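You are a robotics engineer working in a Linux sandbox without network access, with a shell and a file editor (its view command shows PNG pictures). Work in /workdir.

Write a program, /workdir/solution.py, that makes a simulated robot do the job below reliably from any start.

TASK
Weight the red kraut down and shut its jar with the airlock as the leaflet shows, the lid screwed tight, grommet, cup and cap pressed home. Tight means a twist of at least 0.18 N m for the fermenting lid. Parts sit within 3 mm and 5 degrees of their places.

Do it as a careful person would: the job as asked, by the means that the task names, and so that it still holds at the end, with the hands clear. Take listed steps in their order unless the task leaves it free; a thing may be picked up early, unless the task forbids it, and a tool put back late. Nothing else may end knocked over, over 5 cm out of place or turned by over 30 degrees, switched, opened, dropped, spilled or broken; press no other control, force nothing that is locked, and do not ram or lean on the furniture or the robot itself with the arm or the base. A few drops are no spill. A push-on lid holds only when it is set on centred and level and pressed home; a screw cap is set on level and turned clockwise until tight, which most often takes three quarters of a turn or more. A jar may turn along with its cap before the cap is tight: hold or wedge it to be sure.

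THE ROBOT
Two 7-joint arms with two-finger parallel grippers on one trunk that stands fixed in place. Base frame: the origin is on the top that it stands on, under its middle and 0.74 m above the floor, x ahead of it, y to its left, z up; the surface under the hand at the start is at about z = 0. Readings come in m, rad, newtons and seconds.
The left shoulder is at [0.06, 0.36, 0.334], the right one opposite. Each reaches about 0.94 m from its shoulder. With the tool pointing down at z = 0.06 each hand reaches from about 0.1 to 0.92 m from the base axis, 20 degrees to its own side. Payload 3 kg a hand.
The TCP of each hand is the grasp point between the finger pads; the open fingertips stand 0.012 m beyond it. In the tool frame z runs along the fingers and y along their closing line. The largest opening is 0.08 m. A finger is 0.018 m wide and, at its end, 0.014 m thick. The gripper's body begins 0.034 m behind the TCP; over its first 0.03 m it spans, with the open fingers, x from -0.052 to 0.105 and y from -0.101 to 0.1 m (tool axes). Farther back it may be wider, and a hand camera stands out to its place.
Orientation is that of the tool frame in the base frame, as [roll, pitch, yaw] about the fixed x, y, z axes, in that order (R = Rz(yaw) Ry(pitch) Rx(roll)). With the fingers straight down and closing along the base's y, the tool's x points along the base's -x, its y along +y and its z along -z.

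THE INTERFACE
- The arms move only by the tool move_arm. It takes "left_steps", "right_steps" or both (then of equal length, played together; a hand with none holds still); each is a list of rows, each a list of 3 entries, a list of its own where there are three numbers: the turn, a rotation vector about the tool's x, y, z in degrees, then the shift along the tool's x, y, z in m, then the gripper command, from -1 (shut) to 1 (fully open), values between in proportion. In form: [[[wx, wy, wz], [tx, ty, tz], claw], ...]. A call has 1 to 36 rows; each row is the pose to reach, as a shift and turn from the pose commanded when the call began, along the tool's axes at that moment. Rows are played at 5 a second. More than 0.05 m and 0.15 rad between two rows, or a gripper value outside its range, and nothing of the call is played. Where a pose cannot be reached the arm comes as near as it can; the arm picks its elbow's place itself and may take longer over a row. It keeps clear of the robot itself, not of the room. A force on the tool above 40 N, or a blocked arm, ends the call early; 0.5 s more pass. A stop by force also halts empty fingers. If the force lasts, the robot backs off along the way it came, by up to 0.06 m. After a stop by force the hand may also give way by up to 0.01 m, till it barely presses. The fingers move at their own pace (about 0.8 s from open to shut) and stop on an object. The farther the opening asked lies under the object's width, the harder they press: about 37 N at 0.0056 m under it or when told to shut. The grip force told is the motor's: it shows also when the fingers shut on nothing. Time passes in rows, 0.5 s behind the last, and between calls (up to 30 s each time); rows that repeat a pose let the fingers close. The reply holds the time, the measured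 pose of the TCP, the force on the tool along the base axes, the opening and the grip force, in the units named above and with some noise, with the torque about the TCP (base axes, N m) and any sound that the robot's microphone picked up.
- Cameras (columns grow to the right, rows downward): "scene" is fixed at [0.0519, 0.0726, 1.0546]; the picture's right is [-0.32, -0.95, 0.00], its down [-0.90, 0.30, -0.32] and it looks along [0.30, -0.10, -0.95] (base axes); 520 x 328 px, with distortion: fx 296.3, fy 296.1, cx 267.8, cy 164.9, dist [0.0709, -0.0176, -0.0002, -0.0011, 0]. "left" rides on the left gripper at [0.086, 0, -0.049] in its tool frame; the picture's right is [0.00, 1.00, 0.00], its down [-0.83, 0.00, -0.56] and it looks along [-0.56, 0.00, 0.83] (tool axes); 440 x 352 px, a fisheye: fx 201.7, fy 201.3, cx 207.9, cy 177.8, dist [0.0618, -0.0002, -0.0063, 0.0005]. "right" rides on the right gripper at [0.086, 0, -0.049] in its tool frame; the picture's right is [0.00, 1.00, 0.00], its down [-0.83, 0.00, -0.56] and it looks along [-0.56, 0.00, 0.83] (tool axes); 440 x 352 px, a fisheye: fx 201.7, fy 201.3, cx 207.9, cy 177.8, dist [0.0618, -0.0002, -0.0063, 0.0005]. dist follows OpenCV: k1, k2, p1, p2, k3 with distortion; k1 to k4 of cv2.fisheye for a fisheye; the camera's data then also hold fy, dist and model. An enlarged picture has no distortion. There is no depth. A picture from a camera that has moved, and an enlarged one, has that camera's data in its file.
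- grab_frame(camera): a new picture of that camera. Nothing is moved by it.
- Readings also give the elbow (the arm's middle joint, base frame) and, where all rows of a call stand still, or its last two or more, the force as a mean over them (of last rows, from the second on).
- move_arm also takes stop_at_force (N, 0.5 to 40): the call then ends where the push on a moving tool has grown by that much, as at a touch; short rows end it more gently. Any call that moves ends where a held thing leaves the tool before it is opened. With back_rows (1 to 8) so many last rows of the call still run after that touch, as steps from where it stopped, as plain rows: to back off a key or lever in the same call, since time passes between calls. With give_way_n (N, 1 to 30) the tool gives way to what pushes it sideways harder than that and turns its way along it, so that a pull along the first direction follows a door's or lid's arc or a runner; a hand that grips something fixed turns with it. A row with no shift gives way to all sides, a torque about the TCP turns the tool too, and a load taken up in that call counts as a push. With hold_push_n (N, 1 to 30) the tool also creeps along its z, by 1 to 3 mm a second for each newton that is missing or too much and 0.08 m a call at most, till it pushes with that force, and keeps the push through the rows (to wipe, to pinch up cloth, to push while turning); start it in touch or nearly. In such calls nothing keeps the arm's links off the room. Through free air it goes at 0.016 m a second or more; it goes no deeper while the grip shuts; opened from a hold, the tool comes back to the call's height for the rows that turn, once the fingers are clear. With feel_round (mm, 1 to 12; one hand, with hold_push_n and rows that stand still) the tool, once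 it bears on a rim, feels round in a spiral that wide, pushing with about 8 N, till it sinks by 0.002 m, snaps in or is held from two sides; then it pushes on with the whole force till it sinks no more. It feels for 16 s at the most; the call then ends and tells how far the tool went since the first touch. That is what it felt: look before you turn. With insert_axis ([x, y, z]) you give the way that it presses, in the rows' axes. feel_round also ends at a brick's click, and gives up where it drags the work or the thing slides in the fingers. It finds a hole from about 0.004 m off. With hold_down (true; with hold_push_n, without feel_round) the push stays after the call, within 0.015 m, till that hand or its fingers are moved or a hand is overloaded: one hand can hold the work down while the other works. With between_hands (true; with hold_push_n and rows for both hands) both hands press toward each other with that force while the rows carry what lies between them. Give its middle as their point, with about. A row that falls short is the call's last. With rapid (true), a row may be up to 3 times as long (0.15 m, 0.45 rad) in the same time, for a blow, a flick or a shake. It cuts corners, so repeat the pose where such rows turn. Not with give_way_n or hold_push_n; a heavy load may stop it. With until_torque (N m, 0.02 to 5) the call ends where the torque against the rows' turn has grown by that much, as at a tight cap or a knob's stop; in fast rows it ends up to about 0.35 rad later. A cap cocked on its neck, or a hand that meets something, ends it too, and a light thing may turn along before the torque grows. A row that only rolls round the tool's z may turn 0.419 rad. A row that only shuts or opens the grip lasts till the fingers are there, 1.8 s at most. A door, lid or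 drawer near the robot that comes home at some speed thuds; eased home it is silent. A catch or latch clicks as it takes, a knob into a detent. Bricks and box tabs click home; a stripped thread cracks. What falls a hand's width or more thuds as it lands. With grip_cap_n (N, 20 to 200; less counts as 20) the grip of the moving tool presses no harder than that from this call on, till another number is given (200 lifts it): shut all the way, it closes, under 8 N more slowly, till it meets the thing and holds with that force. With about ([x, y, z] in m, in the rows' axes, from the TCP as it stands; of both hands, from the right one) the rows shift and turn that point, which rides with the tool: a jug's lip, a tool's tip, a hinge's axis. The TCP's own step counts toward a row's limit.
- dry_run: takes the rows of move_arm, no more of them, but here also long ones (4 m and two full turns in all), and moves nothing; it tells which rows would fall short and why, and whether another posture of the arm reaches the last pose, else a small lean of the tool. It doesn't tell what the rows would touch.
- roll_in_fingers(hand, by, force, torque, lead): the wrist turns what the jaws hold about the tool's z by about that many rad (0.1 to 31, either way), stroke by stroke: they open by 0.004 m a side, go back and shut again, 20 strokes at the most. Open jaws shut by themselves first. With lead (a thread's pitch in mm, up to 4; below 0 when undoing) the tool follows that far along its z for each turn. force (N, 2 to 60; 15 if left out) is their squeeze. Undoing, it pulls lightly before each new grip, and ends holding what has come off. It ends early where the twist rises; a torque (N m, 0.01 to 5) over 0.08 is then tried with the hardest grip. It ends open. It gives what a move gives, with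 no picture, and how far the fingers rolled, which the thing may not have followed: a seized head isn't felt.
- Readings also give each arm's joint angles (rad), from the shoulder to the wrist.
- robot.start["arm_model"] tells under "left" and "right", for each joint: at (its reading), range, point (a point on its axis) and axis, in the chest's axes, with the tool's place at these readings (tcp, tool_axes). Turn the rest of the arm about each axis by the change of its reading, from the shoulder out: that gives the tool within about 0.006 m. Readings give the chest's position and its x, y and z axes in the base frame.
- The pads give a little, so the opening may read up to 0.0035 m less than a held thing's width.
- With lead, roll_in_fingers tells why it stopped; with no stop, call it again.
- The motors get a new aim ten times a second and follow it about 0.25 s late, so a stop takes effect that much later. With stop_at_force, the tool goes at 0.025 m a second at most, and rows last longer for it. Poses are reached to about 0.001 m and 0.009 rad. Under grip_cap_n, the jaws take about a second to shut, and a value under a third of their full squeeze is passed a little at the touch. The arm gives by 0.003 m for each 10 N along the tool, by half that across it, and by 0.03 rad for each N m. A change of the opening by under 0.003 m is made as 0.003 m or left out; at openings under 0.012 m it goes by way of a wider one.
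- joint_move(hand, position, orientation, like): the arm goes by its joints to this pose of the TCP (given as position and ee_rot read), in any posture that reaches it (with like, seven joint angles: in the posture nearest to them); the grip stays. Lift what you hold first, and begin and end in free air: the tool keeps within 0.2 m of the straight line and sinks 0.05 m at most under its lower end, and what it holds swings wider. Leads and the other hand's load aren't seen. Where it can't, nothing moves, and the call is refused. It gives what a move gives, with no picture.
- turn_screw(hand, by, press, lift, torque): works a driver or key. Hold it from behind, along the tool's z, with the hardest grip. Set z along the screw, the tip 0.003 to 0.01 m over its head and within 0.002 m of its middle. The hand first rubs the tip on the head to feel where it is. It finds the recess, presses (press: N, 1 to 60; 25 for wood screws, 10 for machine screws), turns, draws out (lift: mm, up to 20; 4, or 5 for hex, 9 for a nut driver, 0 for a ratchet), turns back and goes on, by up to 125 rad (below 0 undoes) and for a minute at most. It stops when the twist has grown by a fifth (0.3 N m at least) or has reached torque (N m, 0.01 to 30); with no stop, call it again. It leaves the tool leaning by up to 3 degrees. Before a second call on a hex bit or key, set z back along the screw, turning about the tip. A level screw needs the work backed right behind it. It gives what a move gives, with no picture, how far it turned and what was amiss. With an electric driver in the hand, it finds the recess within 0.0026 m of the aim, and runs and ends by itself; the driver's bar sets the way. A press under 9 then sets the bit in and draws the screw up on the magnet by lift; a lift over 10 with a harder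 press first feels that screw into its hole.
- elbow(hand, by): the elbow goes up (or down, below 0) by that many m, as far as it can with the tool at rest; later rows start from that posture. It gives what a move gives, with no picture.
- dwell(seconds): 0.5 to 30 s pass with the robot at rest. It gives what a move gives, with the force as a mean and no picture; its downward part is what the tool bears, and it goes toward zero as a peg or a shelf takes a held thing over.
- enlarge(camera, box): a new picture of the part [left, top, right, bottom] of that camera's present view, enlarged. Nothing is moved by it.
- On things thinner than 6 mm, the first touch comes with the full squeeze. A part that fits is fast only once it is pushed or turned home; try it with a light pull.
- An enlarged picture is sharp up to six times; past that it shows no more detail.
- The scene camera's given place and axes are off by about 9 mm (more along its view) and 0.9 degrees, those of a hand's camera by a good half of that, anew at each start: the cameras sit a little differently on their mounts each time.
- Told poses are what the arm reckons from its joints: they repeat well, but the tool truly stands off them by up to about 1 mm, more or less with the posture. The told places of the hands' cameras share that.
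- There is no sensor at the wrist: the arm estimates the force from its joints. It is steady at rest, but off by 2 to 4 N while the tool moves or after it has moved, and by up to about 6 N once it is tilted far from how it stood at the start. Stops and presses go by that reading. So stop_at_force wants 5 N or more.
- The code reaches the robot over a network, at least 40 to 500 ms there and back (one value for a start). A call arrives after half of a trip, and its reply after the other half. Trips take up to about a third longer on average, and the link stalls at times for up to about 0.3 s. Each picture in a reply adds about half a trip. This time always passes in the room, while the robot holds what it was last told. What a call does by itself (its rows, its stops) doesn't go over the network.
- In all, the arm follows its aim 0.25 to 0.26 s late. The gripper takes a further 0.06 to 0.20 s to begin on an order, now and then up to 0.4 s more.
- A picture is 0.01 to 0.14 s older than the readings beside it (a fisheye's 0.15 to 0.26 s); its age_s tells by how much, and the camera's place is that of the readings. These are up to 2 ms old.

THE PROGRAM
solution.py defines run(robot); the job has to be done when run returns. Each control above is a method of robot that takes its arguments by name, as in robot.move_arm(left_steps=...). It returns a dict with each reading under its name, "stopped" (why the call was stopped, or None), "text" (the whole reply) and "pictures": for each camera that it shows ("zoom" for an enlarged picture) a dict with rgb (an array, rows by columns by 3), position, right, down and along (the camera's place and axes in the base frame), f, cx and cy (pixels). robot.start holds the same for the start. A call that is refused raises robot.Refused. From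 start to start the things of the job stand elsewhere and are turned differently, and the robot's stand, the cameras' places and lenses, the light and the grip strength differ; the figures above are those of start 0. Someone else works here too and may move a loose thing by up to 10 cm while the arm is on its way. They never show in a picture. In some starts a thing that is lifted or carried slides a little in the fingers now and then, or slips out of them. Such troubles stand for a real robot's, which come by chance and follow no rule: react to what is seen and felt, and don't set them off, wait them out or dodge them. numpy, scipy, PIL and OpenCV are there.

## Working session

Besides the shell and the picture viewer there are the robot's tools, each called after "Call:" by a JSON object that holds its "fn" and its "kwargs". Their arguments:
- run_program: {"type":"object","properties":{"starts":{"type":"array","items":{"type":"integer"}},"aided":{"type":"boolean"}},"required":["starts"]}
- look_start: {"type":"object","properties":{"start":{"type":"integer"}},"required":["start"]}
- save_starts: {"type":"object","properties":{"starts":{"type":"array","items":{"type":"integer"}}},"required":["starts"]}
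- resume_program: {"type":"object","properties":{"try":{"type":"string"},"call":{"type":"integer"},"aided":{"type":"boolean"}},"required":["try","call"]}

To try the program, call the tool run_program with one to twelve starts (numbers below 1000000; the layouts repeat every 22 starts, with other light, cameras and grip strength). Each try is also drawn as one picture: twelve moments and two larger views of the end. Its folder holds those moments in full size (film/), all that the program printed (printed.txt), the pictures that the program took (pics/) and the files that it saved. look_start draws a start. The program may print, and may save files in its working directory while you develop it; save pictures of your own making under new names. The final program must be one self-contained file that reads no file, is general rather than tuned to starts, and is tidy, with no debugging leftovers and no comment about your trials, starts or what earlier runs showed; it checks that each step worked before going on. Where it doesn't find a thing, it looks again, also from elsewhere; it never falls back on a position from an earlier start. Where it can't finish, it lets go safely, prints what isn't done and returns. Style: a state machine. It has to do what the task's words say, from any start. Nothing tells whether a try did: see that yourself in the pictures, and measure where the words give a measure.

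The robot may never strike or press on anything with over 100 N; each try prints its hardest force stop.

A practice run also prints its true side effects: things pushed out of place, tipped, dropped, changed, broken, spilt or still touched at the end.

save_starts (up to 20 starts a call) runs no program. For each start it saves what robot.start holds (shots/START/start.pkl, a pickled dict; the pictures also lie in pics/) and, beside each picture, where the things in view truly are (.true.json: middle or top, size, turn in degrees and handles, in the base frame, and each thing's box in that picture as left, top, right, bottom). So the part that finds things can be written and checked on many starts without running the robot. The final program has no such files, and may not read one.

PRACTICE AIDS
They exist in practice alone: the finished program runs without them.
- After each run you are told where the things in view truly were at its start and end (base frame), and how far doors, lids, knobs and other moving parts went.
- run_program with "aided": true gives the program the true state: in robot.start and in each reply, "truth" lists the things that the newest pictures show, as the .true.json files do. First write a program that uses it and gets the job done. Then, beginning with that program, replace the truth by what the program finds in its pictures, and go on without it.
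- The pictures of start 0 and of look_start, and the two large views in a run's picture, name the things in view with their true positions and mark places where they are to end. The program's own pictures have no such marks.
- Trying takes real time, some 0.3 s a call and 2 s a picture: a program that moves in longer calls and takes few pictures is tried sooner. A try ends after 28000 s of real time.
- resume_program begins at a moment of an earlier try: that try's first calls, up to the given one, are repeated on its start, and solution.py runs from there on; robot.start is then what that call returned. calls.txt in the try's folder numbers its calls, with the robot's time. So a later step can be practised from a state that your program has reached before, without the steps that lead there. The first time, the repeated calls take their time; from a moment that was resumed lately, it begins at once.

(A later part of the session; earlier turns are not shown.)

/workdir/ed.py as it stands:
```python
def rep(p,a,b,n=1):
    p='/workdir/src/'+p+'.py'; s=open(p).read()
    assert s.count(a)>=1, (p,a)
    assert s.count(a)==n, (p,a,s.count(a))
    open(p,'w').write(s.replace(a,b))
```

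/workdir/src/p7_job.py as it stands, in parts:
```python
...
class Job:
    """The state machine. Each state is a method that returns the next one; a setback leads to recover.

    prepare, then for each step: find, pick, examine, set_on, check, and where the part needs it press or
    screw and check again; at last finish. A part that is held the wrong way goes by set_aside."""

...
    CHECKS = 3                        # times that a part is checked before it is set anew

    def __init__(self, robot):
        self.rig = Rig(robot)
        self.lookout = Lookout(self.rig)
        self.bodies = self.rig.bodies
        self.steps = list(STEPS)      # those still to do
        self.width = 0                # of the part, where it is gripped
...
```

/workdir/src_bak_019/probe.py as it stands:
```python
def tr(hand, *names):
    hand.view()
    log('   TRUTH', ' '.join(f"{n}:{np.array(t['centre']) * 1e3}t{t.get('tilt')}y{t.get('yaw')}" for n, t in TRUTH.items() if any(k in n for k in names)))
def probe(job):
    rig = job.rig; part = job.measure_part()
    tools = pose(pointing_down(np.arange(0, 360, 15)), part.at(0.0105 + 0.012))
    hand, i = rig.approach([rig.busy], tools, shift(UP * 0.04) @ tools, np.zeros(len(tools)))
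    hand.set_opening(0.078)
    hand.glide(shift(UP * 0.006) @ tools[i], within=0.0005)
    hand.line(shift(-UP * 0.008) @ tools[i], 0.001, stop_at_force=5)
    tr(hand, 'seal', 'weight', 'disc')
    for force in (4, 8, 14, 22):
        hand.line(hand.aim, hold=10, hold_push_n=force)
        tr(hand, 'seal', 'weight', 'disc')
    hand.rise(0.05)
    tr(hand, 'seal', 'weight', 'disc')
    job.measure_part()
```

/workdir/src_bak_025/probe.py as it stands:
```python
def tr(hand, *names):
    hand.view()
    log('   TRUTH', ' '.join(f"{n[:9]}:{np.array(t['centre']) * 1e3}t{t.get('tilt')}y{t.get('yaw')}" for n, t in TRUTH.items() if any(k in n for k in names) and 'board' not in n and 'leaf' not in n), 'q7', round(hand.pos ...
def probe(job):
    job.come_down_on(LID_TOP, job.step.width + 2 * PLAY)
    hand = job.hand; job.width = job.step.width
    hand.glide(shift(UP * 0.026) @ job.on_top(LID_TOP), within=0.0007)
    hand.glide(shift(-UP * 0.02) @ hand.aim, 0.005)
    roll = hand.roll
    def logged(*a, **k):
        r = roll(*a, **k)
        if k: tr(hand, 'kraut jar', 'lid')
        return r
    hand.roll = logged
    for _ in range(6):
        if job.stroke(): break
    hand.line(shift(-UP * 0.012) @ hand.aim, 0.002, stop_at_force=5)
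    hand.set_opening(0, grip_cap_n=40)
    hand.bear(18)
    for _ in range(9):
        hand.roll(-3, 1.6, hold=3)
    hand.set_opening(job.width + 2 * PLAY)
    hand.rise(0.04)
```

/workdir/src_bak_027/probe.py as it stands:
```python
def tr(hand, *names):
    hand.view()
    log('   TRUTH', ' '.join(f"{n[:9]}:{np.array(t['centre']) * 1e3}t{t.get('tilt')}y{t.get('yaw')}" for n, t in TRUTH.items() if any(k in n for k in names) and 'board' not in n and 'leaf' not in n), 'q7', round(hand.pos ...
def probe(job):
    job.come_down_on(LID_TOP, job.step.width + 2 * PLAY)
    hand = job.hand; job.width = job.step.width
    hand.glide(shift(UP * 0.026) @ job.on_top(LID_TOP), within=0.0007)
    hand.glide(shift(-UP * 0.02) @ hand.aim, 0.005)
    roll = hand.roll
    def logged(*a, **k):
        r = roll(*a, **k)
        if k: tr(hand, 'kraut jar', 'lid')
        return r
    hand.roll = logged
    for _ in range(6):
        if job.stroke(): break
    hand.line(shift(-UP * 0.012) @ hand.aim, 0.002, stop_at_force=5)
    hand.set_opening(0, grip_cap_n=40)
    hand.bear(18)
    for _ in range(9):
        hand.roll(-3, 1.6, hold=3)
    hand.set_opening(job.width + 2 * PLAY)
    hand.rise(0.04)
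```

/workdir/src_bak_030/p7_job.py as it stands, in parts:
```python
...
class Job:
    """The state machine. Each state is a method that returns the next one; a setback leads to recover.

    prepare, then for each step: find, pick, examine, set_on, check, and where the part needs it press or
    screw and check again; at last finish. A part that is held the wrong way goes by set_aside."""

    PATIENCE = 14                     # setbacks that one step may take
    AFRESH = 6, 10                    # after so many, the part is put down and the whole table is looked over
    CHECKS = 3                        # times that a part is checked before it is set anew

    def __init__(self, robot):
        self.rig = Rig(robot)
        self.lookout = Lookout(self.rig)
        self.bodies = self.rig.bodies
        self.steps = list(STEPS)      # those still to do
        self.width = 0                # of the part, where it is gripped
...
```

```bash
cd /workdir && python3 - <<'E'
from ed import rep
import re
s=open('src/p7_job.py').read()
if 'PATIENCE = 14' in s:
    rep('p7_job', "PATIENCE = 14 ", "PATIENCE = 19 ")
    rep('p7_job', "AFRESH = 6, 10                    #", "AFRESH = 4, 8, 12, 16             #")
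E
grep -n "PATIENCE =\|AFRESH =" src/p7_job.py; grep -n "share = \|flipped" src/p5_lookout.py; awk '/== find cup/{f=1} /== find cap/{f=0} f' runs/030_start28/log.txt | grep "^==\|^   F\|LETGO\|grip_cap_n=20 " | ./sq 150 | head -120
```

```text
9:    PATIENCE = 19                     # setbacks that one step may take
10:    AFRESH = 4, 8, 12, 16             # after so many, the part is put down and the whole table is looked over
97:            share = 0.3 if guide is jar else 0.53
224:            flipped = Body.around(body.shape, body.middle, -body.axis)
225:            if merit(flipped, views, share=0.5) > merit(body, views, share=0.5) + 0.016:
226:                body = flipped
== find cup cpu60 
 F61 identify cup v[88] foot [ 515.1 -230. 24.8] tilt 91.5 moved [ 6.2 23.1 32.8] 91.5deg q0.50 o0.90 err [160.1 51. -4.1] tilt 90 margin 18
 F62 identify cup v[89, 88] foot [ 513.5 -230.9 9.5] tilt 89.8 moved [-2.6 32.2 18.5] 89.8deg q0.51 o0.91 err [158.6 50.2 -18.4] tilt 90 margin 62
 F63 identify cup v[89, 91, 88] foot [ 514.6 -230.7 7.1] tilt 90.0 moved [ 0. 33.2 30.5] 90.0deg q0.48 o0.85 err [159.6 50.3 -20.9] tilt 90 margin 89
== pick cup cpu64 
== note cup cpu67 there is no room to grip it
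== recover cup cpu68 
== find cup cpu68 
 F64 identify cup v[92] foot [ 513.9 -167.1 15.8] tilt 78.5 moved [ 5.3 -16.4 23.8] 78.5deg q0.51 o0.87 err [158.3 179.3 -5.6] tilt 90 margin 11
 F65 identify cup v[93, 92] foot [ 512.8 -188.9 9.4] tilt 90.1 moved [ -1.5 -54.2 20. ] 90.1deg q0.49 o0.92 err [155.8 158.1 -18.6] tilt 90 margin 36
 F66 identify cup v[93, 95, 92] foot [ 521. -189.2 8.7] tilt 74.6 moved [ 9.1 -33.2 32.3] 74.6deg q0.30 o0.91 err [158.4 156. -10.5] tilt 90 margin 50
 F67 identify cup v[102] foot [ 323.5 -311.8 18.5] tilt 85.7 moved [-38.5 3.2 26.5] 85.7deg q0.79 o0.90 err [ 0.3 0. -7. ] tilt 90 margin 180
 F68 identify cup v[103, 102] foot [ 323.1 -312. 28.1] tilt 89.4 moved [-33.2 2. 40.1] 89.4deg q0.75 o0.93 err [ 0. -0.2 0.4] tilt 90 margin 274
== pick cup cpu89 
 F69 measure cup v[105] foot [ 322.6 -312.1 27.8] tilt 89.9 moved [-0.5 -0.1 -0.3] 0.5deg q0.86 o0.97 err [-0.5 -0.4 -0.1] tilt 90 
 #489 t745 r move 3r c0 grip_cap_n=20 -> [ 352.5 -316.1 36.7] F[-1.8 3.9 1.8] Tz0.33 w34.3 g18 
== examine cup cpu93 
 F70 measure cup v[106] foot [ 322.7 -312.4 96.9] tilt 90.1 moved [ 0.2 -0.2 -0.2] 0.4deg q0.83 o0.77 err [-0.4 -0.6 -0.2] tilt 90 
== set_on cup cpu93 
 F71 measure grommet v[108] foot [203.6 -68.4 138.5] tilt 0.0 moved [ 0.3 0.3 -0.5] 0.0deg q0.80 o0.75 err [ 0.6 0.6 -0.5] tilt 0 
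 F72 measure cup v[109] foot [203.6 -68.6 170.7] tilt 0.3 moved [-0.1 -0. 0. ] 0.1deg q0.93 o0.77 err [ 0.8 0.4 -0.3] tilt 0 
 F73 measure grommet v[108, 110] foot [203.6 -68.4 138.5] tilt 0.0 moved [ 0. 0. -0.5] 0.0deg q0.80 o0.75 err [ 0.6 0.6 -0.5] tilt 0 
 LETGO above seat 0.5 off jar [-0.1 -0.4] tilt 0.3 lean 65
== check cup cpu93 
 F74 measure cup v[111, 113] foot [203.7 -68.7 141.9] tilt 0.2 moved [ 0. -0.3 0.6] 0.2deg q0.79 o0.98 err [ 0.6 0.3 -0.1] tilt 0 
 F75 measure lid v[112, 114] foot [203.1 -68.6 109.3] tilt 0.0 moved [-0.6 -0.3 0.3] 0.0deg q0.88 o0.94 err [0. 0.4 0.3] tilt 0 
== press cup cpu94 
 F76 measure cup v[115] foot [203.3 -68.1 141.8] tilt 0.2 moved [-0.4 0.5 -0. ] 0.2deg q0.86 o0.96 err [ 0.2 0.8 -0.2] tilt 0 
 FELT -0.1
== check cup cpu94 
 F77 measure cup v[116, 118] foot [203.2 -68.2 140.9] tilt 0.4 moved [-0.1 -0.1 -1. ] 0.4deg q0.82 o0.97 err [ 0.1 0.5 -0.1] tilt 0 
 F78 measure lid v[117, 119] foot [203. -68.5 109.4] tilt 0.0 moved [ 0.4 -0.4 0.4] 0.0deg q0.83 o0.89 err [0. 0.5 0.4] tilt 0 
== find bell cpu95 
 F79 identify bell v[120] foot [ 298.3 -439.7 15.7] tilt 93.2 moved [ 2.1 16.9 9.5] 93.2deg q0.86 o0.87 err [-1.2 3.6 5.7] tilt 90 margin 78
 F80 identify bell v[121, 120] foot [ 299.3 -443.2 10.9] tilt 91.2 moved [ 0.5 15.2 14.9] 91.2deg q0.96 o0.92 err [-0.4 0. 1.4] tilt 90 margin 51
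== pick bell cpu96 
 F81 measure bell v[123] foot [ 299.3 -443.7 9.6] tilt 88.7 moved [-0. -0.5 -1.3] 2.5deg q0.92 o0.98 err [-0.5 -0.5 1. ] tilt 90 
 #566 t855 r move 3r c0 grip_cap_n=20 -> [ 299.9 -463.6 18.6] F[ 1.2 2.2 -0.3] Tz0.20 w0.0 g8 
== note bell cpu104 the fingers did not close on it
== recover bell cpu104 
== find bell cpu104 
 F82 identify bell v[124] foot [ 261.5 -483.3 7.3] tilt 83.7 moved [ 14. -16.8 1.1] 83.7deg q0.95 o0.83 err [ 0.7 0.2 -0.6] tilt 90 margin 46
 F83 identify bell v[125, 124] foot [ 261.9 -484.1 10.1] tilt 89.9 moved [ 14.2 -13.3 19.4] 89.9deg q0.94 o0.83 err [ 1.1 -0.4 0.1] tilt 90 margin 5
 F84 identify bell v[125, 127, 124] foot [ 234.1 -458.7 10.7] tilt 89.3 moved [-14. 12.7 19.3] 89.3deg q0.93 o0.83 err [ 1. -0.4 0.9] tilt 90 margin 0
 F85 identify bell v[125, 127, 128, 124] foot [ 234.1 -458.8 10.7] tilt 89.5 moved [-13.8 12.7 18.6] 89.5deg q0.92 o0.84 err [ 0.9 -0.5 0.9] tilt 90 m
 F86 identify bell v[125, 127, 128, 129, 124] foot [ 261.8 -484.3 10.8] tilt 91.7 moved [ 13.9 -12.8 18.7] 91.7deg q0.94 o0.84 err [ 1. -0.6 0.3] tilt
== pick bell cpu111 
== note bell cpu119 no hand can get there
== recover bell cpu119 
== find bell cpu119 
 F87 identify bell v[130] foot [ 261.7 -485.2 15.7] tilt 88.9 moved [ 17.7 -18.6 9.5] 88.9deg q0.98 o0.78 err [ 1.4 -1. 6.1] tilt 90 margin 87
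 F88 identify bell v[131, 130] foot [ 262.2 -484.4 7.8] tilt 89.0 moved [ 13.8 -12.4 10.5] 89.0deg q0.94 o0.83 err [ 1.4 -0.6 -1.8] tilt 90 margin 93
== pick bell cpu120 
 F89 measure bell v[133] foot [ 262.4 -484.7 8.8] tilt 89.4 moved [ 0.2 -0.3 0.9] 0.4deg q0.98 o0.68 err [ 1.6 -1. -1. ] tilt 90 
 #606 t929 r move 3r c0 grip_cap_n=20 -> [ 249.5 -472.3 17.7] F[-0.3 3.5 3. ] Tz0.09 w18.2 g17 
== examine bell cpu130 
 F90 measure bell v[134] foot [ 262.3 -484.9 79.5] tilt 89.8 moved [ 0.1 -0. 0.5] 0.4deg q0.98 o0.74 err [ 0.5 -1.1 -0.4] tilt 90 
== set_aside bell cpu130 
 LETGO above seat -161.6 off jar [195. -45.3] tilt 90.6 lean 14
== find bell cpu130 
 F91 identify bell v[135] foot [ 361. -127.6 13.9] tilt 86.0 moved [-18.4 -9.3 7.6] 86.0deg q0.97 o0.85 err [-0.5 -0.7 5.2] tilt 90 margin 81
 F92 identify bell v[136, 135] foot [ 361.6 -127. 9.7] tilt 89.6 moved [-16.8 -6.2 13.3] 89.6deg q0.93 o0.80 err [ 0.2 -0.5 -0.1] tilt 90 margin 60
== pick bell cpu132 
 F93 measure bell v[138] foot [ 361.4 -126.6 9.4] tilt 89.6 moved [-0.2 0.4 -0.3] 0.2deg q1.00 o0.70 err [-0.1 -0.1 -0.5] tilt 90 
 #635 t982 r move 3r c0 grip_cap_n=20 -> [ 392.8 -113.2 18.5] F[-0.1 2.1 2.6] Tz0.17 w18.2 g17 
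== examine bell cpu140 
 F94 measure bell v[139] foot [ 360.7 -126.7 79.1] tilt 90.1 moved [-0.5 -0.2 -0.1] 0.5deg q0.97 o0.67 err [ 0.3 -0.2 0.1] tilt 90 
== set_on bell cpu140 
 F95 measure lid v[140] foot [203.9 -68.1 108.8] tilt 0.1 moved [ 0.8 0.4 -0.2] 0.1deg q0.62 o0.60 err [ 0.9 0.9 -0.2] tilt 0 
 F96 measure lid v[141] foot [203.7 -68.1 108.5] tilt 0.1 moved [-0.8 1. -0.5] 0.1deg q0.88 o0.77 err [ 0.7 0.9 -0.5] tilt 0 
 F97 measure bell v[142] foot [203.7 -68.5 219.3] tilt 0.3 moved [ 0. -0.1 0.1] 0.1deg q1.00 o0.52 err [-0.2 0.5 0.1] tilt 180 
 F98 measure lid v[141, 143] foot [203.7 -68.1 108.5] tilt 0.1 moved [ 0. 0. -0.5] 0.1deg q0.87 o0.77 err [ 0.7 0.9 -0.5] tilt 0 
== note bell cpu140 it does not go down to its seat
== recover bell cpu140 
== examine bell cpu140 
 F99 measure bell v[144] foot [204.1 -68.1 267.7] tilt 0.2 moved [ 0.1 -0. 1.1] 0.3deg q0.99 o0.63 err [ 0. -0.1 -0.5] tilt 180 
== set_on bell cpu140 
 F100 measure lid v[145] foot [204.5 -68.9 109. ] tilt 0.0 moved [ 0.8 -0.8 0. ] 0.0deg q0.62 o0.58 err [1.5 0.1 0. ] tilt 0 
 F101 measure lid v[146] foot [204.1 -69. 108.6] tilt 0.1 moved [ 0.1 -0.4 -0.4] 0.1deg q0.88 o0.82 err [ 1.1 0. -0.4] tilt 0 
 F102 measure bell v[147] foot [204.2 -69.2 218.8] tilt 0.3 moved [0.1 0. 0. ] 0.0deg q1.00 o0.55 err [ 0.1 -0.2 -0.5] tilt 180 
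 F103 measure lid v[146, 148] foot [204.1 -69. 108.6] tilt 0.1 moved [ 0. -0. -0.4] 0.1deg q0.87 o0.83 err [ 1.1 0. -0.4] tilt 0 
== note bell cpu141 it does not go down to its seat
== recover bell cpu141 
== set_aside bell cpu141 
 LETGO above seat -151.6 off jar [165.9 212.4] tilt 89.7 lean 1
== find bell cpu141 
 F104 identify bell v[155] foot [387.4 174.8 12.7] tilt 85.8 moved [ 9. 16.2 6.5] 85.8deg q0.82 o0.74 err [ 0.1 -0.9 -4.9] tilt 90 margin 39
 F105 identify bell v[156, 155] foot [388.5 174.9 16.5] tilt 87.1 moved [ 9.5 16.8 21.1] 87.1deg q0.89 o0.87 err [ 0.3 -0.4 -1.6] tilt 90 margin 76
== pick bell cpu153 
 F106 measure bell v[158] foot [389.5 176.6 18.3] tilt 89.4 moved [1. 1.7 1.8] 2.4deg q0.96 o0.98 err [ 1.1 1.4 -0.5] tilt 90 
 #710 t1099 r move 3r c0 grip_cap_n=20 -> [372.9 146.5 27.2] F[1.2 3.5 2.5] Tz0.14 w18.2 g18 
== examine bell cpu160 
 F107 measure bell v[159] foot [389.7 175.9 89.5] tilt 89.8 moved [-0.2 -0.5 0.7] 0.4deg q1.00 o0.70 err [ 1.2 0.7 -0.4] tilt 90 
== set_on bell cpu160 
 F108 measure lid v[160] foot [204.6 -69.2 109.7] tilt 0.1 moved [ 0.5 -0.2 0.7] 0.1deg q0.72 o0.54 err [ 1.7 -0.2 0.7] tilt 0 
 F109 measure lid v[161] foot [204.2 -68.8 108.8] tilt 0.1 moved [ 0.9 -0.1 -0.2] 0.1deg q0.82 o0.78 err [ 1.2 0.2 -0.2] tilt 0 
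 F110 measure bell v[162] foot [204.2 -68.6 219.1] tilt 0.3 moved [ 0. -0. 0.1] 0.1deg q0.94 o0.53 err [ 0.3 0.4 -1.1] tilt 0 
 F111 measure lid v[161, 163] foot [204.2 -68.8 108.8] tilt 0.1 moved [-0. 0. -0.2] 0.1deg q0.80 o0.81 err [ 1.2 0.2 -0.2] tilt 0 
 LETGO above seat 3.6 off jar [0.2 0.3] tilt 0.3 lean 89
== check bell cpu161 
 F112 measure bell v[164, 166] foot [204.3 -68.2 171.5] tilt 0.4 moved [ 0.1 0.6 -0.3] 0.4deg q0.87 o0.85 err [ 0.1 -0.2 -0.7] tilt 0 
 F113 measure lid v[165, 167] foot [203. -68.4 109.4] tilt 0.1 moved [-1.2 0.3 0.4] 0.1deg q0.83 o0.93 err [-0. 0.5 0.4] tilt 0 
```

```bash
cd /workdir && for r in runs/030_*; do echo "$r: $(awk '/^== (press|check|find)/{if($2=="press")printf " |%s:",$3} /heard/{match($0,/heard: [a-z, ]*/); printf " %s;", substr($0,RSTART+7,RLENGTH-7)} /FELT/{printf " felt%s",$2}' $r/log.txt)"; done; grep -h "heard" runs/030_start24/log.txt | head -3 | cut -c1-250
```

```text
runs/030_start24:  |seal: felt-2.3 |seal: felt-0.1 felt-0.0 |grommet: snap; felt0.1 |cup: snap; felt-0.5 |cap: snap; felt1.2
runs/030_start25:  |seal: felt-0.2 felt0.3 |grommet: snap; felt-0.2 |cup: snap; felt-0.5 |cap: snap; felt0.8
runs/030_start27:  |seal: felt0.4 felt-0.4 |grommet: snap; felt-0.1 |cup: snap; felt-0.3
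runs/030_start28:  |seal: felt0.2 felt-0.1 |grommet: snap; felt0.0 |cup: snap; felt-0.1 |cap: snap, pop; felt1.0
runs/030_start29:  |seal: felt0.6 felt0.1 |grommet: snap ; felt-0.5 |cup: snap; felt-0.5 |cap: snap, pop; felt0.6
runs/030_start31:  |seal: felt0.2 felt-0.0 |grommet: snap; felt0.0 |cup: snap; felt-0.4 |cap: snap; felt1.0
runs/030_start34:  |seal: felt0.2 felt0.1
runs/030_start36:  |seal: felt0.2 felt0.1 |grommet: snap; felt0.2 |cup: snap; felt-0.3 |cap: snap; felt1.4
  #420 t585 l move 9r [0. 0. 0.] [0. 0. 0.] c12 hold_push_n=26 -> [204.8  -8.4 171.1] F[-4.2  9.8 24.2] Tz0.07 w12.5 g1 heard: snap
  #496 t692 r move 9r [0. 0. 0.] [0. 0. 0.] c20 hold_push_n=20 -> [204.6  -7.4 210.7] F[-1.1 -3.9 19.9] Tz-0.03 w20.6 g0 heard: snap
  #619 t853 l move 9r [0. 0. 0.] [0. 0. 0.] c16 hold_push_n=20 -> [204.7  -8.8 229. ] F[-6.3  1.9 21.8] Tz0.13 w16.3 g0 heard: snap
```

```bash
cd /workdir && for s in 28 29 24; do awk '/== press cap/{f=1} f' runs/030_start$s/log.txt | grep -v " join " | ./sq 170 | head -24; echo; done
```

```text
== press cap cpu167 
 F123 measure cap v[181] foot [203.6 -68.8 193.1] tilt 0.2 moved [-0.3 -0.3 -0.1] 0.2deg q0.98 o0.94 err [0.6 0.3 0.1] tilt 0 
 #796 t1206 l move 3r c16 -> [203.4 -68. 278.9] F[ 1.4 -2.2 -1.3] Tz-0.03 w16.5 g0 
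 #797 t1207 l move 2r [-0.4 0.2 44. ] c16 -> [203.2 -68.3 235.1] F[-0.2 -0.3 -2. ] Tz-0.17 w16.5 g0 
 #799 t1210 l move 5r [ 0. 0. 14.] c16 stop_at_force=6 -> [203.3 -68.7 230.5] F[ 0.4 -0.3 -0.4] Tz-0.18 w16.5 g0 TOUCH r4
 #800 t1212 l move 9r c16 hold_push_n=8 -> [203.6 -69.1 230.2] F[-2. 0.3 7.8] Tz-0.17 w16.5 g0 
 #801 t1215 l move 9r c16 hold_push_n=14 -> [203.7 -69.1 230. ] F[-2.5 2.2 13.5] Tz-0.20 w16.5 g1 
 #802 t1217 l move 9r c16 hold_push_n=20 -> [203.7 -69.5 229. ] F[-2.3 1.7 18.3] Tz-0.19 w16.8 g2 heard: snap, pop
 #804 t1222 l move 9r c16 hold_push_n=26 -> [203.7 -69.7 228.9] F[-0.8 3.5 25.9] Tz-0.18 w16.8 g2 
 #806 t1228 l move 9r c16 hold_push_n=30 -> [203.9 -70. 228.9] F[-1.1 6. 30.4] Tz-0.19 w16.8 g2 
 FELT 1.0
 #808 t1232 l move 5r [ 0. 0. -10.] c16 -> [203.9 -69.6 229. ] F[ 2.1 -2.3 6. ] Tz-0.20 w16.8 g2 
 #809 t1233 l move 3r [ 0. 0.1 -30. ] c16 -> [203.5 -68.8 256.5] F[-0.2 -0.8 -1.3] Tz-0.24 w16.5 g0 
 #810 t1235 l move 3r c80 -> [203.5 -68.8 256.3] F[-0.2 -0.8 -1.3] Tz-0.24 w79.9 g0 
== check cap cpu167 
 F124 measure cap v[182, 184] foot [204.1 -69.5 192.1] tilt 0.5 moved [ 0.5 -0.7 -1.1] 0.3deg q0.91 o0.97 err [1.1 0.6 0.1] tilt 0 
 F125 measure lid v[183, 185] foot [203.6 -68.7 110.2] tilt 0.1 moved [ 0.4 -0. 1.2] 0.1deg q0.75 o0.94 err [0.6 0.3 2.2] tilt 0 
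 SITS cap True above seat 0.3 off jar [ 0.5 -0.8] tilt 0.5
== finish cpu168 
cpu168

== press cap cpu88 
 F100 measure cap v[132] foot [312.5 11. 192.2] tilt 0.5 moved [ 0.4 -0.5 -0. ] 0.2deg q0.97 o0.77 err [-0.4 -0.1 -1.8] tilt 0 
 #574 t869 l move 3r c16 -> [312.7 10.8 278.1] F[-1.6 1.1 0.3] Tz0.03 w16.6 g0 
 #575 t870 l move 2r [-0.1 0.6 44. ] c16 -> [312.5 10.3 233.6] F[-1.1 3. 1.5] Tz0.09 w16.6 g0 
 #577 t873 l move 5r [ 0. 0. 14.] c16 stop_at_force=6 -> [312.8 10.1 230. ] F[-1.8 3.2 2.5] Tz0.06 w16.6 g0 TOUCH r3
 #578 t876 l move 9r c16 hold_push_n=8 -> [312.6 9.9 229.9] F[-1.3 3.6 6.4] Tz0.05 w16.6 g0 
 #579 t878 l move 9r c16 hold_push_n=14 -> [313.2 9.9 229.6] F[-3.2 3.5 15. ] Tz0.05 w16.6 g0 
 #580 t881 l move 9r c16 hold_push_n=20 -> [313.1 9.6 229.5] F[-3.9 6.2 19.8] Tz0.05 w16.6 g0 
 #581 t883 l move 9r c16 hold_push_n=26 -> [313.3 9.8 228.5] F[-5.6 8.8 27.2] Tz0.01 w16.6 g1 heard: snap, pop
 #583 t888 l move 9r c16 hold_push_n=30 -> [313.7 9.6 228.4] F[-7.1 8.4 29.6] Tz0.00 w16.6 g0 
 FELT 0.6
 #585 t893 l move 5r [ 0. 0. -10.] c16 -> [313.3 9.9 228.7] F[-0.8 2.9 5.4] Tz-0.01 w16.6 g0 
 #586 t894 l move 2r [ 0. 0. -30.] c16 -> [312.9 10.6 256.7] F[-1.4 3.7 -0.4] Tz0.04 w16.6 g0 
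 #587 t896 l move 3r c80 -> [313. 10.5 256.9] F[-1.3 3.6 -0.3] Tz0.03 w79.6 g0 
== check cap cpu88 
 F101 measure cap v[133, 135] foot [312.6 11.2 191.2] tilt 2.0 moved [ 0.1 0.3 -1.1] 1.3deg q0.91 o0.95 err [-0.1 -0.1 -0.9] tilt 0 
 F102 measure lid v[134, 136] foot [312.7 11. 109.2] tilt 0.2 moved [0.1 0. 0.2] 0.2deg q0.83 o0.95 err [-0.3 -0. 1.2] tilt 0 
 SITS cap True above seat -0.6 off jar [-0.1 0.3] tilt 2.0
== finish cpu89 
cpu89

== press cap cpu86 
 F94 measure cap v[137] foot [204.8 -8.2 193.3] tilt 0.2 moved [-0.4 0. -0.3] 0.2deg q0.96 o0.95 err [-0.1 -0.2 0.3] tilt 0 
 #613 t842 l move 3r c16 -> [205.1 -8.1 280. ] F[-0.4 -1.2 0.5] Tz0.00 w16.3 g0 
 #614 t843 l move 2r [-0.2 0.4 44. ] c16 -> [204.5 -8.5 235.6] F[ 0.7 -0.1 0.5] Tz0.03 w16.3 g0 
 #616 t846 l move 5r [ 0. -0. 14.] c16 stop_at_force=6 -> [204.6 -9. 230.4] F[-0.4 -1.1 1.1] Tz0.15 w16.3 g0 TOUCH r4
 #617 t848 l move 9r c16 hold_push_n=8 -> [204.7 -8.7 230.2] F[-0.6 -1.8 7.6] Tz0.08 w16.3 g0 
 #618 t850 l move 9r c16 hold_push_n=14 -> [204.8 -9.3 230. ] F[-2.1 -0.6 14.9] Tz0.06 w16.3 g0 
 #619 t853 l move 9r c16 hold_push_n=20 -> [204.7 -8.8 229. ] F[-6.3 1.9 21.8] Tz0.13 w16.3 g0 heard: snap
 FELT 1.2
 #621 t857 l move 6r [ 0. 0. -10.] c16 -> [204.4 -8.8 231.5] F[-1.5 1. -0.5] Tz-0.08 w16.3 g0 
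 #622 t858 l move 2r [ 0.1 0. -30. ] c16 -> [204.3 -8.1 261.7] F[ 1.1 -0.7 -0.4] Tz-0.14 w16.3 g0 
 #623 t860 l move 3r c80 -> [204.3 -8.2 261.5] F[ 1. -0.7 -0.1] Tz-0.14 w79.9 g0 
== check cap cpu87 
 F95 measure cap v[138, 140] foot [204.8 -8.2 191.8] tilt 0.5 moved [-0.1 0.1 -1.8] 0.3deg q0.93 o0.95 err [-0.1 -0.1 -0.2] tilt 0 
 F96 measure lid v[139, 141] foot [204.8 -8.1 109.5] tilt 0.1 moved [0.3 0.1 0.5] 0.1deg q0.81 o0.94 err [-0.1 -0.1 1.5] tilt 0 
 SITS cap True above seat 0.0 off jar [-0.1 -0.1] tilt 0.5
== finish cpu87 
cpu87
```

```bash
cd /workdir && cat src/probe.py; ls -d runs/028* runs/029*; for r in runs/028* runs/029*; do grep -v " join " $r/log.txt | ./sq 150 | head -50; echo; done
```

```text
def tr(hand):
    hand.view()
    log('   TRUTH', ' '.join(f"{n[-7:]}:{np.array(t['centre']) * 1e3}t{t.get('tilt')}" for n, t in TRUTH.items() if any(k in n for k in ('cap', 'cup', 'grommet', 'bell', 'lid'))))
def listen(hand, s=1.5):
    hand.rest(s); log(f"      rest z{hand.tool[2,3]*1e3:.1f} F{hand.reading('force')}")
def pull(job, force):
    hand = job.hand; job.width = job.step.width
    hand.set_opening(job.width + PLAY)
    goal = pose(hand.aim[:3, :3], job.part.at(0.016) + UP * PAD_MIDDLE)
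    hand.line(goal, 0.005, stop_at_force=8)
    hand.set_opening(0, grip_cap_n=20); listen(hand)
    for i in range(force):
        r = hand.line(shift(UP * 0.001) @ hand.aim, 0.001); listen(hand, 0.5)
        if 'pop' in r['text'] or hand.tool[2, 3] - goal[2, 3] > 0.003: break
    hand.line(goal, 0.002, stop_at_force=6)
    hand.set_opening(job.width + PLAY); hand.rise(0.04); tr(hand)
def probe(job):
    hand = job.hand
    job.touch_down(*job.step.press)
    hand.line(hand.aim, hold=8, hold_push_n=12)
    r = hand.line(hand.aim, hold=35, hold_push_n=22)
    log({k: v for k, v in r.items() if 'snap' in str(v) and k != 'text'})
    listen(hand, 2); hand.line(hand.aim, hold=8, hold_push_n=30); listen(hand, 2)
    hand.rise(0.04); log(hand.sounds)
    log('== pull'); pull(job, 5)
runs/028_start23
runs/029_start23
 F0 measure cap v[0] foot [272.6 -41.6 192.6] tilt 0.5 moved [-0. -0.2 -0.1] 0.2deg q0.97 o0.83 err [-0.3 0.3 -0.4] tilt 0 
 #714 t1129 l move 3r c16 -> [272.7 -41.7 279. ] F[-0.1 0.4 1.2] Tz-0.07 w15.4 g0 
 #715 t1130 l move 2r [-0.1 0.2 44. ] c16 -> [272.7 -42.2 234.5] F[0.4 0. 1.1] Tz-0.03 w15.4 g0 
 #717 t1132 l move 5r [ 0. 0. 14.] c16 stop_at_force=6 -> [272.6 -42. 230.2] F[0.8 0.6 1.7] Tz0.00 w15.4 g0 TOUCH r4
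 #718 t1135 l move 9r c16 hold_push_n=8 -> [272.9 -42.5 230. ] F[0.1 1.7 7.5] Tz-0.01 w15.7 g0 
 #719 t1138 l move 9r c16 hold_push_n=14 -> [273.1 -42.3 229.9] F[-1.1 1.7 12.6] Tz-0.01 w15.7 g0 
 #720 t1140 l move 9r c16 hold_push_n=20 -> [273. -42.3 228.7] F[-2.7 4.2 19.4] Tz0.05 w15.7 g0 heard: snap, pop
 #721 dwell heard: snap
 rest z228.7 F[-2.4 4.1 19.4]
 rest z228.7 F[-2.5 4.3 20. ]
 #723 t1147 l move 1r [ 0. 0. -1.] c16 -> [273. -42.3 228.7] F[-1.9 3.5 17.4] Tz0.04 w15.7 g0 
 rest z228.7 F[-2. 3.5 17.4]
 #725 t1149 l move 1r [ 0. 0. -1.] c16 -> [273. -42.3 228.7] F[-1.6 3.1 15.1] Tz0.05 w15.7 g0 
 rest z228.7 F[-1.3 2.7 14.9]
 #727 t1152 l move 1r [ 0. 0. -1.] c16 -> [273. -42.3 228.8] F[-1.1 2.2 12.5] Tz0.05 w15.7 g1 
 rest z228.8 F[-1. 2.2 12.5]
 #729 t1154 l move 1r [ 0. 0. -1.] c16 -> [273. -42.2 228.8] F[-0.6 1.1 10.1] Tz0.05 w15.7 g0 
 rest z228.8 F[-0.7 1.4 10. ]
 #731 t1156 l move 1r [ 0. 0. -1.] c16 -> [273. -42.2 228.8] F[-0.4 1.4 10.2] Tz0.06 w15.7 g0 
 rest z228.8 F[-0.6 1.5 10.1]
 #733 t1158 l move 1r [ 0. 0. -1.] c16 -> [273. -42.1 228.9] F[0.5 0. 5.3] Tz0.04 w15.7 g0 
 rest z228.9 F[0.4 0.1 5.3]
 #735 t1160 l move 1r [ 0. 0. -1.] c16 -> [273. -42. 228.9] F[0.4 0.1 5.4] Tz0.05 w15.7 g0 
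 rest z228.9 F[ 0.4 -0.1 5.2]
 #737 t1162 l move 1r [ 0. 0. -1.] c16 -> [273. -42.2 228.9] F[0.9 0.9 3.3] Tz0.03 w15.7 g1 
 rest z228.9 F[0.7 1. 3.5]
 #739 t1165 l move 1r [ 0. 0. -1.] c16 -> [273. -42.2 228.9] F[1.2 0.5 0.9] Tz0.03 w15.4 g0 
 rest z228.9 F[1.1 0.7 0.8]
 #741 t1167 l move 1r [ 0. 0. -1.] c16 -> [272.8 -42.2 230.2] F[1.2 0.7 0.2] Tz-0.03 w15.4 g0 
 rest z230.2 F[1.5 0.7 0.3]
 #743 t1169 l move 2r [ 0. 0.1 -30. ] c16 -> [273.1 -41.8 260.9] F[ 1. 0.3 -0.8] Tz-0.11 w15.4 g0 
 TRUTH ck bell:[273. -42. 191.]t0 ing lid:[273. -42. 128.]t0 grommet:[273. -42. 149.]t0 ock cup:[273. -42. 174.]t0 ock cap:[273. -42. 204.]t0
== pull
 #745 t1171 l move 3r c49 -> [273.1 -42. 260.6] F[ 1. 0.2 -0.9] Tz-0.11 w48.4 g0 
 #746 t1174 l move 12r [ 0. -0.8 56.9] c49 stop_at_force=8 -> [272.6 -41. 203.3] F[-0.7 0. 0.8] Tz0.01 w48.4 g0 
 #747 t1176 l move 3r c0 grip_cap_n=20 -> [273.1 -41.7 203.4] F[1.9 0.1 0.7] Tz0.04 w42.0 g19 
 rest z203.4 F[ 1.9 -0.1 0.9]
 #749 t1179 l move 2r [ 0. 0. -1.] c0 -> [273.2 -41.6 203.4] F[ 0.2 -1.5 0.8] Tz0.01 w42.0 g19 
 rest z203.4 F[ 0. -1.9 0.6]
 #751 t1182 l move 1r [ 0. 0. -1.] c0 -> [273.2 -41.6 203.4] F[ 0.3 -1.6 -1.7] Tz0.01 w42.0 g19 
 rest z203.4 F[-0.7 -0.6 -2.4]
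 #753 t1184 l move 2r [ 0. 0. -1.] c0 -> [273.2 -41.6 203.5] F[-0.3 -0.9 -5.6] Tz0.00 w42.0 g20 
 rest z203.5 F[-0.7 -0.3 -5.8]
 #755 t1186 l move 1r [ 0. 0. -1.] c0 -> [273.2 -41.4 203.6] F[-0.5 -0.4 -8.7] Tz0.02 w42.0 g19 
 rest z203.6 F[-0.3 -0.2 -9. ]
 #757 t1188 l move 2r [ 0. 0. -1.] c0 -> [272.5 -40.9 203.8] F[ -0.9 0.6 -11.5] Tz-0.01 w42.0 g19 
 rest z203.9 F[ -0.6 0.5 -11.8]
 #759 t1191 l move 1r [ 0. 0. -1.] c0 -> [272.4 -40.8 205.2] F[ -0.9 0.7 -12.2] Tz-0.07 w42.0 g19 
 rest z205.1 F[ -0.8 0.6 -12.3]
 #761 t1193 l move 2r [ 0. 0. -1.] c0 -> [272.4 -40.8 205.1] F[ -0.8 0.7 -12.3] Tz-0.08 w42.0 g19 

 F0 measure cap v[0] foot [272.7 -41.6 192.8] tilt 0.5 moved [ 0.1 -0.2 0.1] 0.2deg q0.95 o0.86 err [-0.3 0.4 -0.2] tilt 0 
 #714 t1129 l move 3r c16 -> [272.8 -41.7 279.2] F[-0.1 0.4 1.2] Tz-0.07 w15.4 g0 
 #715 t1130 l move 2r [-0. 0.2 44. ] c16 -> [272.8 -42.4 234.6] F[0.4 0. 1.1] Tz-0.03 w15.4 g0 
 #717 t1132 l move 5r [ 0. 0. 14.] c16 stop_at_force=6 -> [272.5 -42. 230.3] F[0.8 0.6 1.7] Tz0.00 w15.4 g0 TOUCH r4
 #718 t1135 l move 9r c16 hold_push_n=12 -> [272.9 -42.4 230. ] F[-0.5 1.7 11.9] Tz0.00 w15.7 g1 
 #719 t1143 l move 36r c16 hold_push_n=22 -> [273.1 -42.5 228.6] F[-2.9 5.8 22.2] Tz0.00 w15.7 g0 heard: snap
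{'heard': 'snap'}
 rest z228.6 F[-2.9 5.6 22.1]
 #721 t1148 l move 9r c16 hold_push_n=30 -> [273.2 -42.8 228.5] F[-4.3 7.8 29.1] Tz0.02 w15.7 g0 
 rest z228.5 F[-4.1 7.4 29.1]
 #723 t1152 l move 3r [ 0. 0.1 -40. ] c16 -> [273.3 -41.6 257.1] F[ 0.5 -1.3 1.1] Tz-0.12 w15.4 g0 
['snap']
== pull
 #724 t1154 l move 3r c49 -> [273.2 -41.6 256.9] F[ 0.4 -1.2 0.8] Tz-0.13 w48.4 g0 
 #725 t1157 l move 12r [ 0.2 -1.4 56.7] c49 stop_at_force=8 -> [272.6 -40.6 200.2] F[-0.4 0.2 1.2] Tz0.00 w48.4 g0 
 #726 t1159 l move 3r c0 grip_cap_n=20 -> [272.7 -41.3 200.2] F[ 2.3 -2.7 1.6] Tz-0.06 w42.0 g19 
 rest z200.2 F[ 2.4 -2.7 1.5]
 #728 t1162 l move 2r [ 0. 0. -1.] c0 -> [272.8 -41. 200.2] F[ 1. -3.4 1.3] Tz-0.07 w42.0 g19 
 rest z200.2 F[ 1.2 -3.3 1.3]
 #730 t1164 l move 1r [ 0. 0. -1.] c0 -> [272.9 -40.9 200.2] F[ 1.1 -3.4 1.5] Tz-0.06 w42.0 g19 
 rest z200.2 F[ 1.1 -3.3 1.2]
 #732 t1167 l move 2r [ 0. 0. -1.] c0 -> [272.5 -40.9 200.3] F[ 1.8 -2.4 -3.2] Tz-0.07 w42.0 g18 
 rest z200.3 F[ 1.7 -2.1 -3.2]
 #734 t1169 l move 1r [ 0. 0. -1.] c0 -> [272.6 -40.3 200.6] F[ 1.4 -1.8 -5.7] Tz-0.07 w42.0 g19 
 rest z200.5 F[ 0.6 -0.9 -8.5]
 #736 t1171 l move 2r [ 0. 0. -1.] c0 -> [272.7 -40.6 200.5] F[ 0.6 -0.9 -8.7] Tz-0.07 w42.0 g19 
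 rest z200.5 F[ 0.9 -0.7 -8.8]
 #738 t1174 l move 3r [ 0. -0. 5.] c0 stop_at_force=6 -> [273.1 -41.5 201.1] F[ 0.3 -0.5 0.9] Tz-0.10 w42.0 g20 heard: pop | TOUCH r3
 #739 t1176 l move 3r c49 -> [272.9 -40.5 201.2] F[ 0.7 -0.4 0.7] Tz-0.10 w49.0 g0 
 #740 t1177 l move 3r [ 0. 0.1 -40. ] c49 -> [272.5 -40.2 241.6] F[1.1 0.6 1. ] Tz-0.18 w49.0 g0 
 TRUTH ck bell:[272. -42. 191.]t0 ing lid:[273. -41. 128.]t0 grommet:[273. -41. 150.]t0 ock cup:[273. -41. 175.]t0 ock cap:[273. -41. 205.]t0
cpu0
```

```bash
cd /workdir && grep -H "heard:.*pop" runs/0*/log.txt | sed 's/runs\///; s/\/log.txt//' | ./sq 170; grep -h "heard" runs/0*/log.txt | sed 's/.*heard: //' | sort | uniq -c | sort -rn
```

```text
025_start6: #626 t940 r move 9r c16 hold_push_n=20 -> [201.8 -64.2 230.2] F[-3.3 -4.5 21.1] Tz-0.01 w16.3 g0 heard: snap, pop
025_start9: #595 t857 r move 9r c16 hold_push_n=26 -> [307.4 5.4 228.4] F[-4.3 -7.1 25.6] Tz-0.06 w16.7 g0 heard: snap, pop
026_start10: #837 t1082 l move 9r c16 hold_push_n=14 -> [364.4 17.1 229.1] F[-2.6 -1.2 12.9] Tz0.03 w16.5 g0 heard: snap, pop
026_start11: #974 t1376 r move 9r c16 hold_push_n=14 -> [309.4 25.4 229.1] F[-2. -2.3 14. ] Tz0.01 w15.8 g0 heard: snap, pop
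026_start14: #687 t969 l move 9r c16 hold_push_n=20 -> [ 264.1 -123.1 228.7] F[-2.3 2.4 19.4] Tz0.37 w16.0 g1 heard: snap, pop
026_start2: #944 t1376 l move 4r [ -2.8 0. -19.8] c24 -> [206.2 -14.2 184.4] F[-0.6 -1.3 -0.6] Tz-0.12 w26.9 g10 heard: pop
026_start7: #614 t1045 l move 9r c16 hold_push_n=14 -> [313.1 8.8 228.9] F[-2.8 2.5 15.4] Tz0.02 w15.8 g1 heard: snap, pop
027_start15: #741 t1057 l move 10r [ -0.2 0.1 -20. ] c0 stop_at_force=11 -> [291.8 -26.8 211.7] F[0.3 0.3 0.3] Tz-0.05 w41.7 g20 heard: pop | TOUCH r4
027_start16: #697 t992 l move 9r c16 hold_push_n=20 -> [ 343.1 -112.4 228.8] F[-1.7 3.9 19.8] Tz0.13 w16.3 g0 heard: snap, pop
027_start23: #722 t1144 l move 3r [ 0.1 0.1 -40. ] c16 -> [272.9 -41.5 258.2] F[0.8 0.1 0.7] Tz0.03 w15.4 g0 heard: pop
028_start23: #720 t1140 l move 9r c16 hold_push_n=20 -> [273. -42.3 228.7] F[-2.7 4.2 19.4] Tz0.05 w15.7 g0 heard: snap, pop
029_start23: #738 t1174 l move 3r [ 0. -0. 5.] c0 stop_at_force=6 -> [273.1 -41.5 201.1] F[ 0.3 -0.5 0.9] Tz-0.10 w42.0 g20 heard: pop | TOUCH r3
030_start28: #802 t1217 l move 9r c16 hold_push_n=20 -> [203.7 -69.5 229. ] F[-2.3 1.7 18.3] Tz-0.19 w16.8 g2 heard: snap, pop
030_start29: #581 t883 l move 9r c16 hold_push_n=26 -> [313.3 9.8 228.5] F[-5.6 8.8 27.2] Tz0.01 w16.6 g1 heard: snap, pop
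     73 snap
     10 snap, pop
      4 snap | stopped in row 4 (left hand): the force on the tool changed by as much as was asked; the commanded pose now lies on the row's line, as far along as the tool got
      3 snap | stops so far: 1, the hardest at 40 N
      2 snap | stopped in row 6 (left hand): the force on the tool changed by as much as was asked; the commanded pose now lies on the row's line, as far along as the tool got
      2 pop
      1 {'heard': 'snap'}
      1 snap | hardest press of base, trunk or arm so far: 45 N
      1 pop | stopped in row 4 (left hand): the force on the tool changed by as much as was asked; the commanded pose now lies on the row's line, as far along as the tool got
      1 pop | stopped in row 3 (left hand): the force on the tool changed by as much as was asked; the commanded pose now lies on the row's line, as far along as the tool got
```

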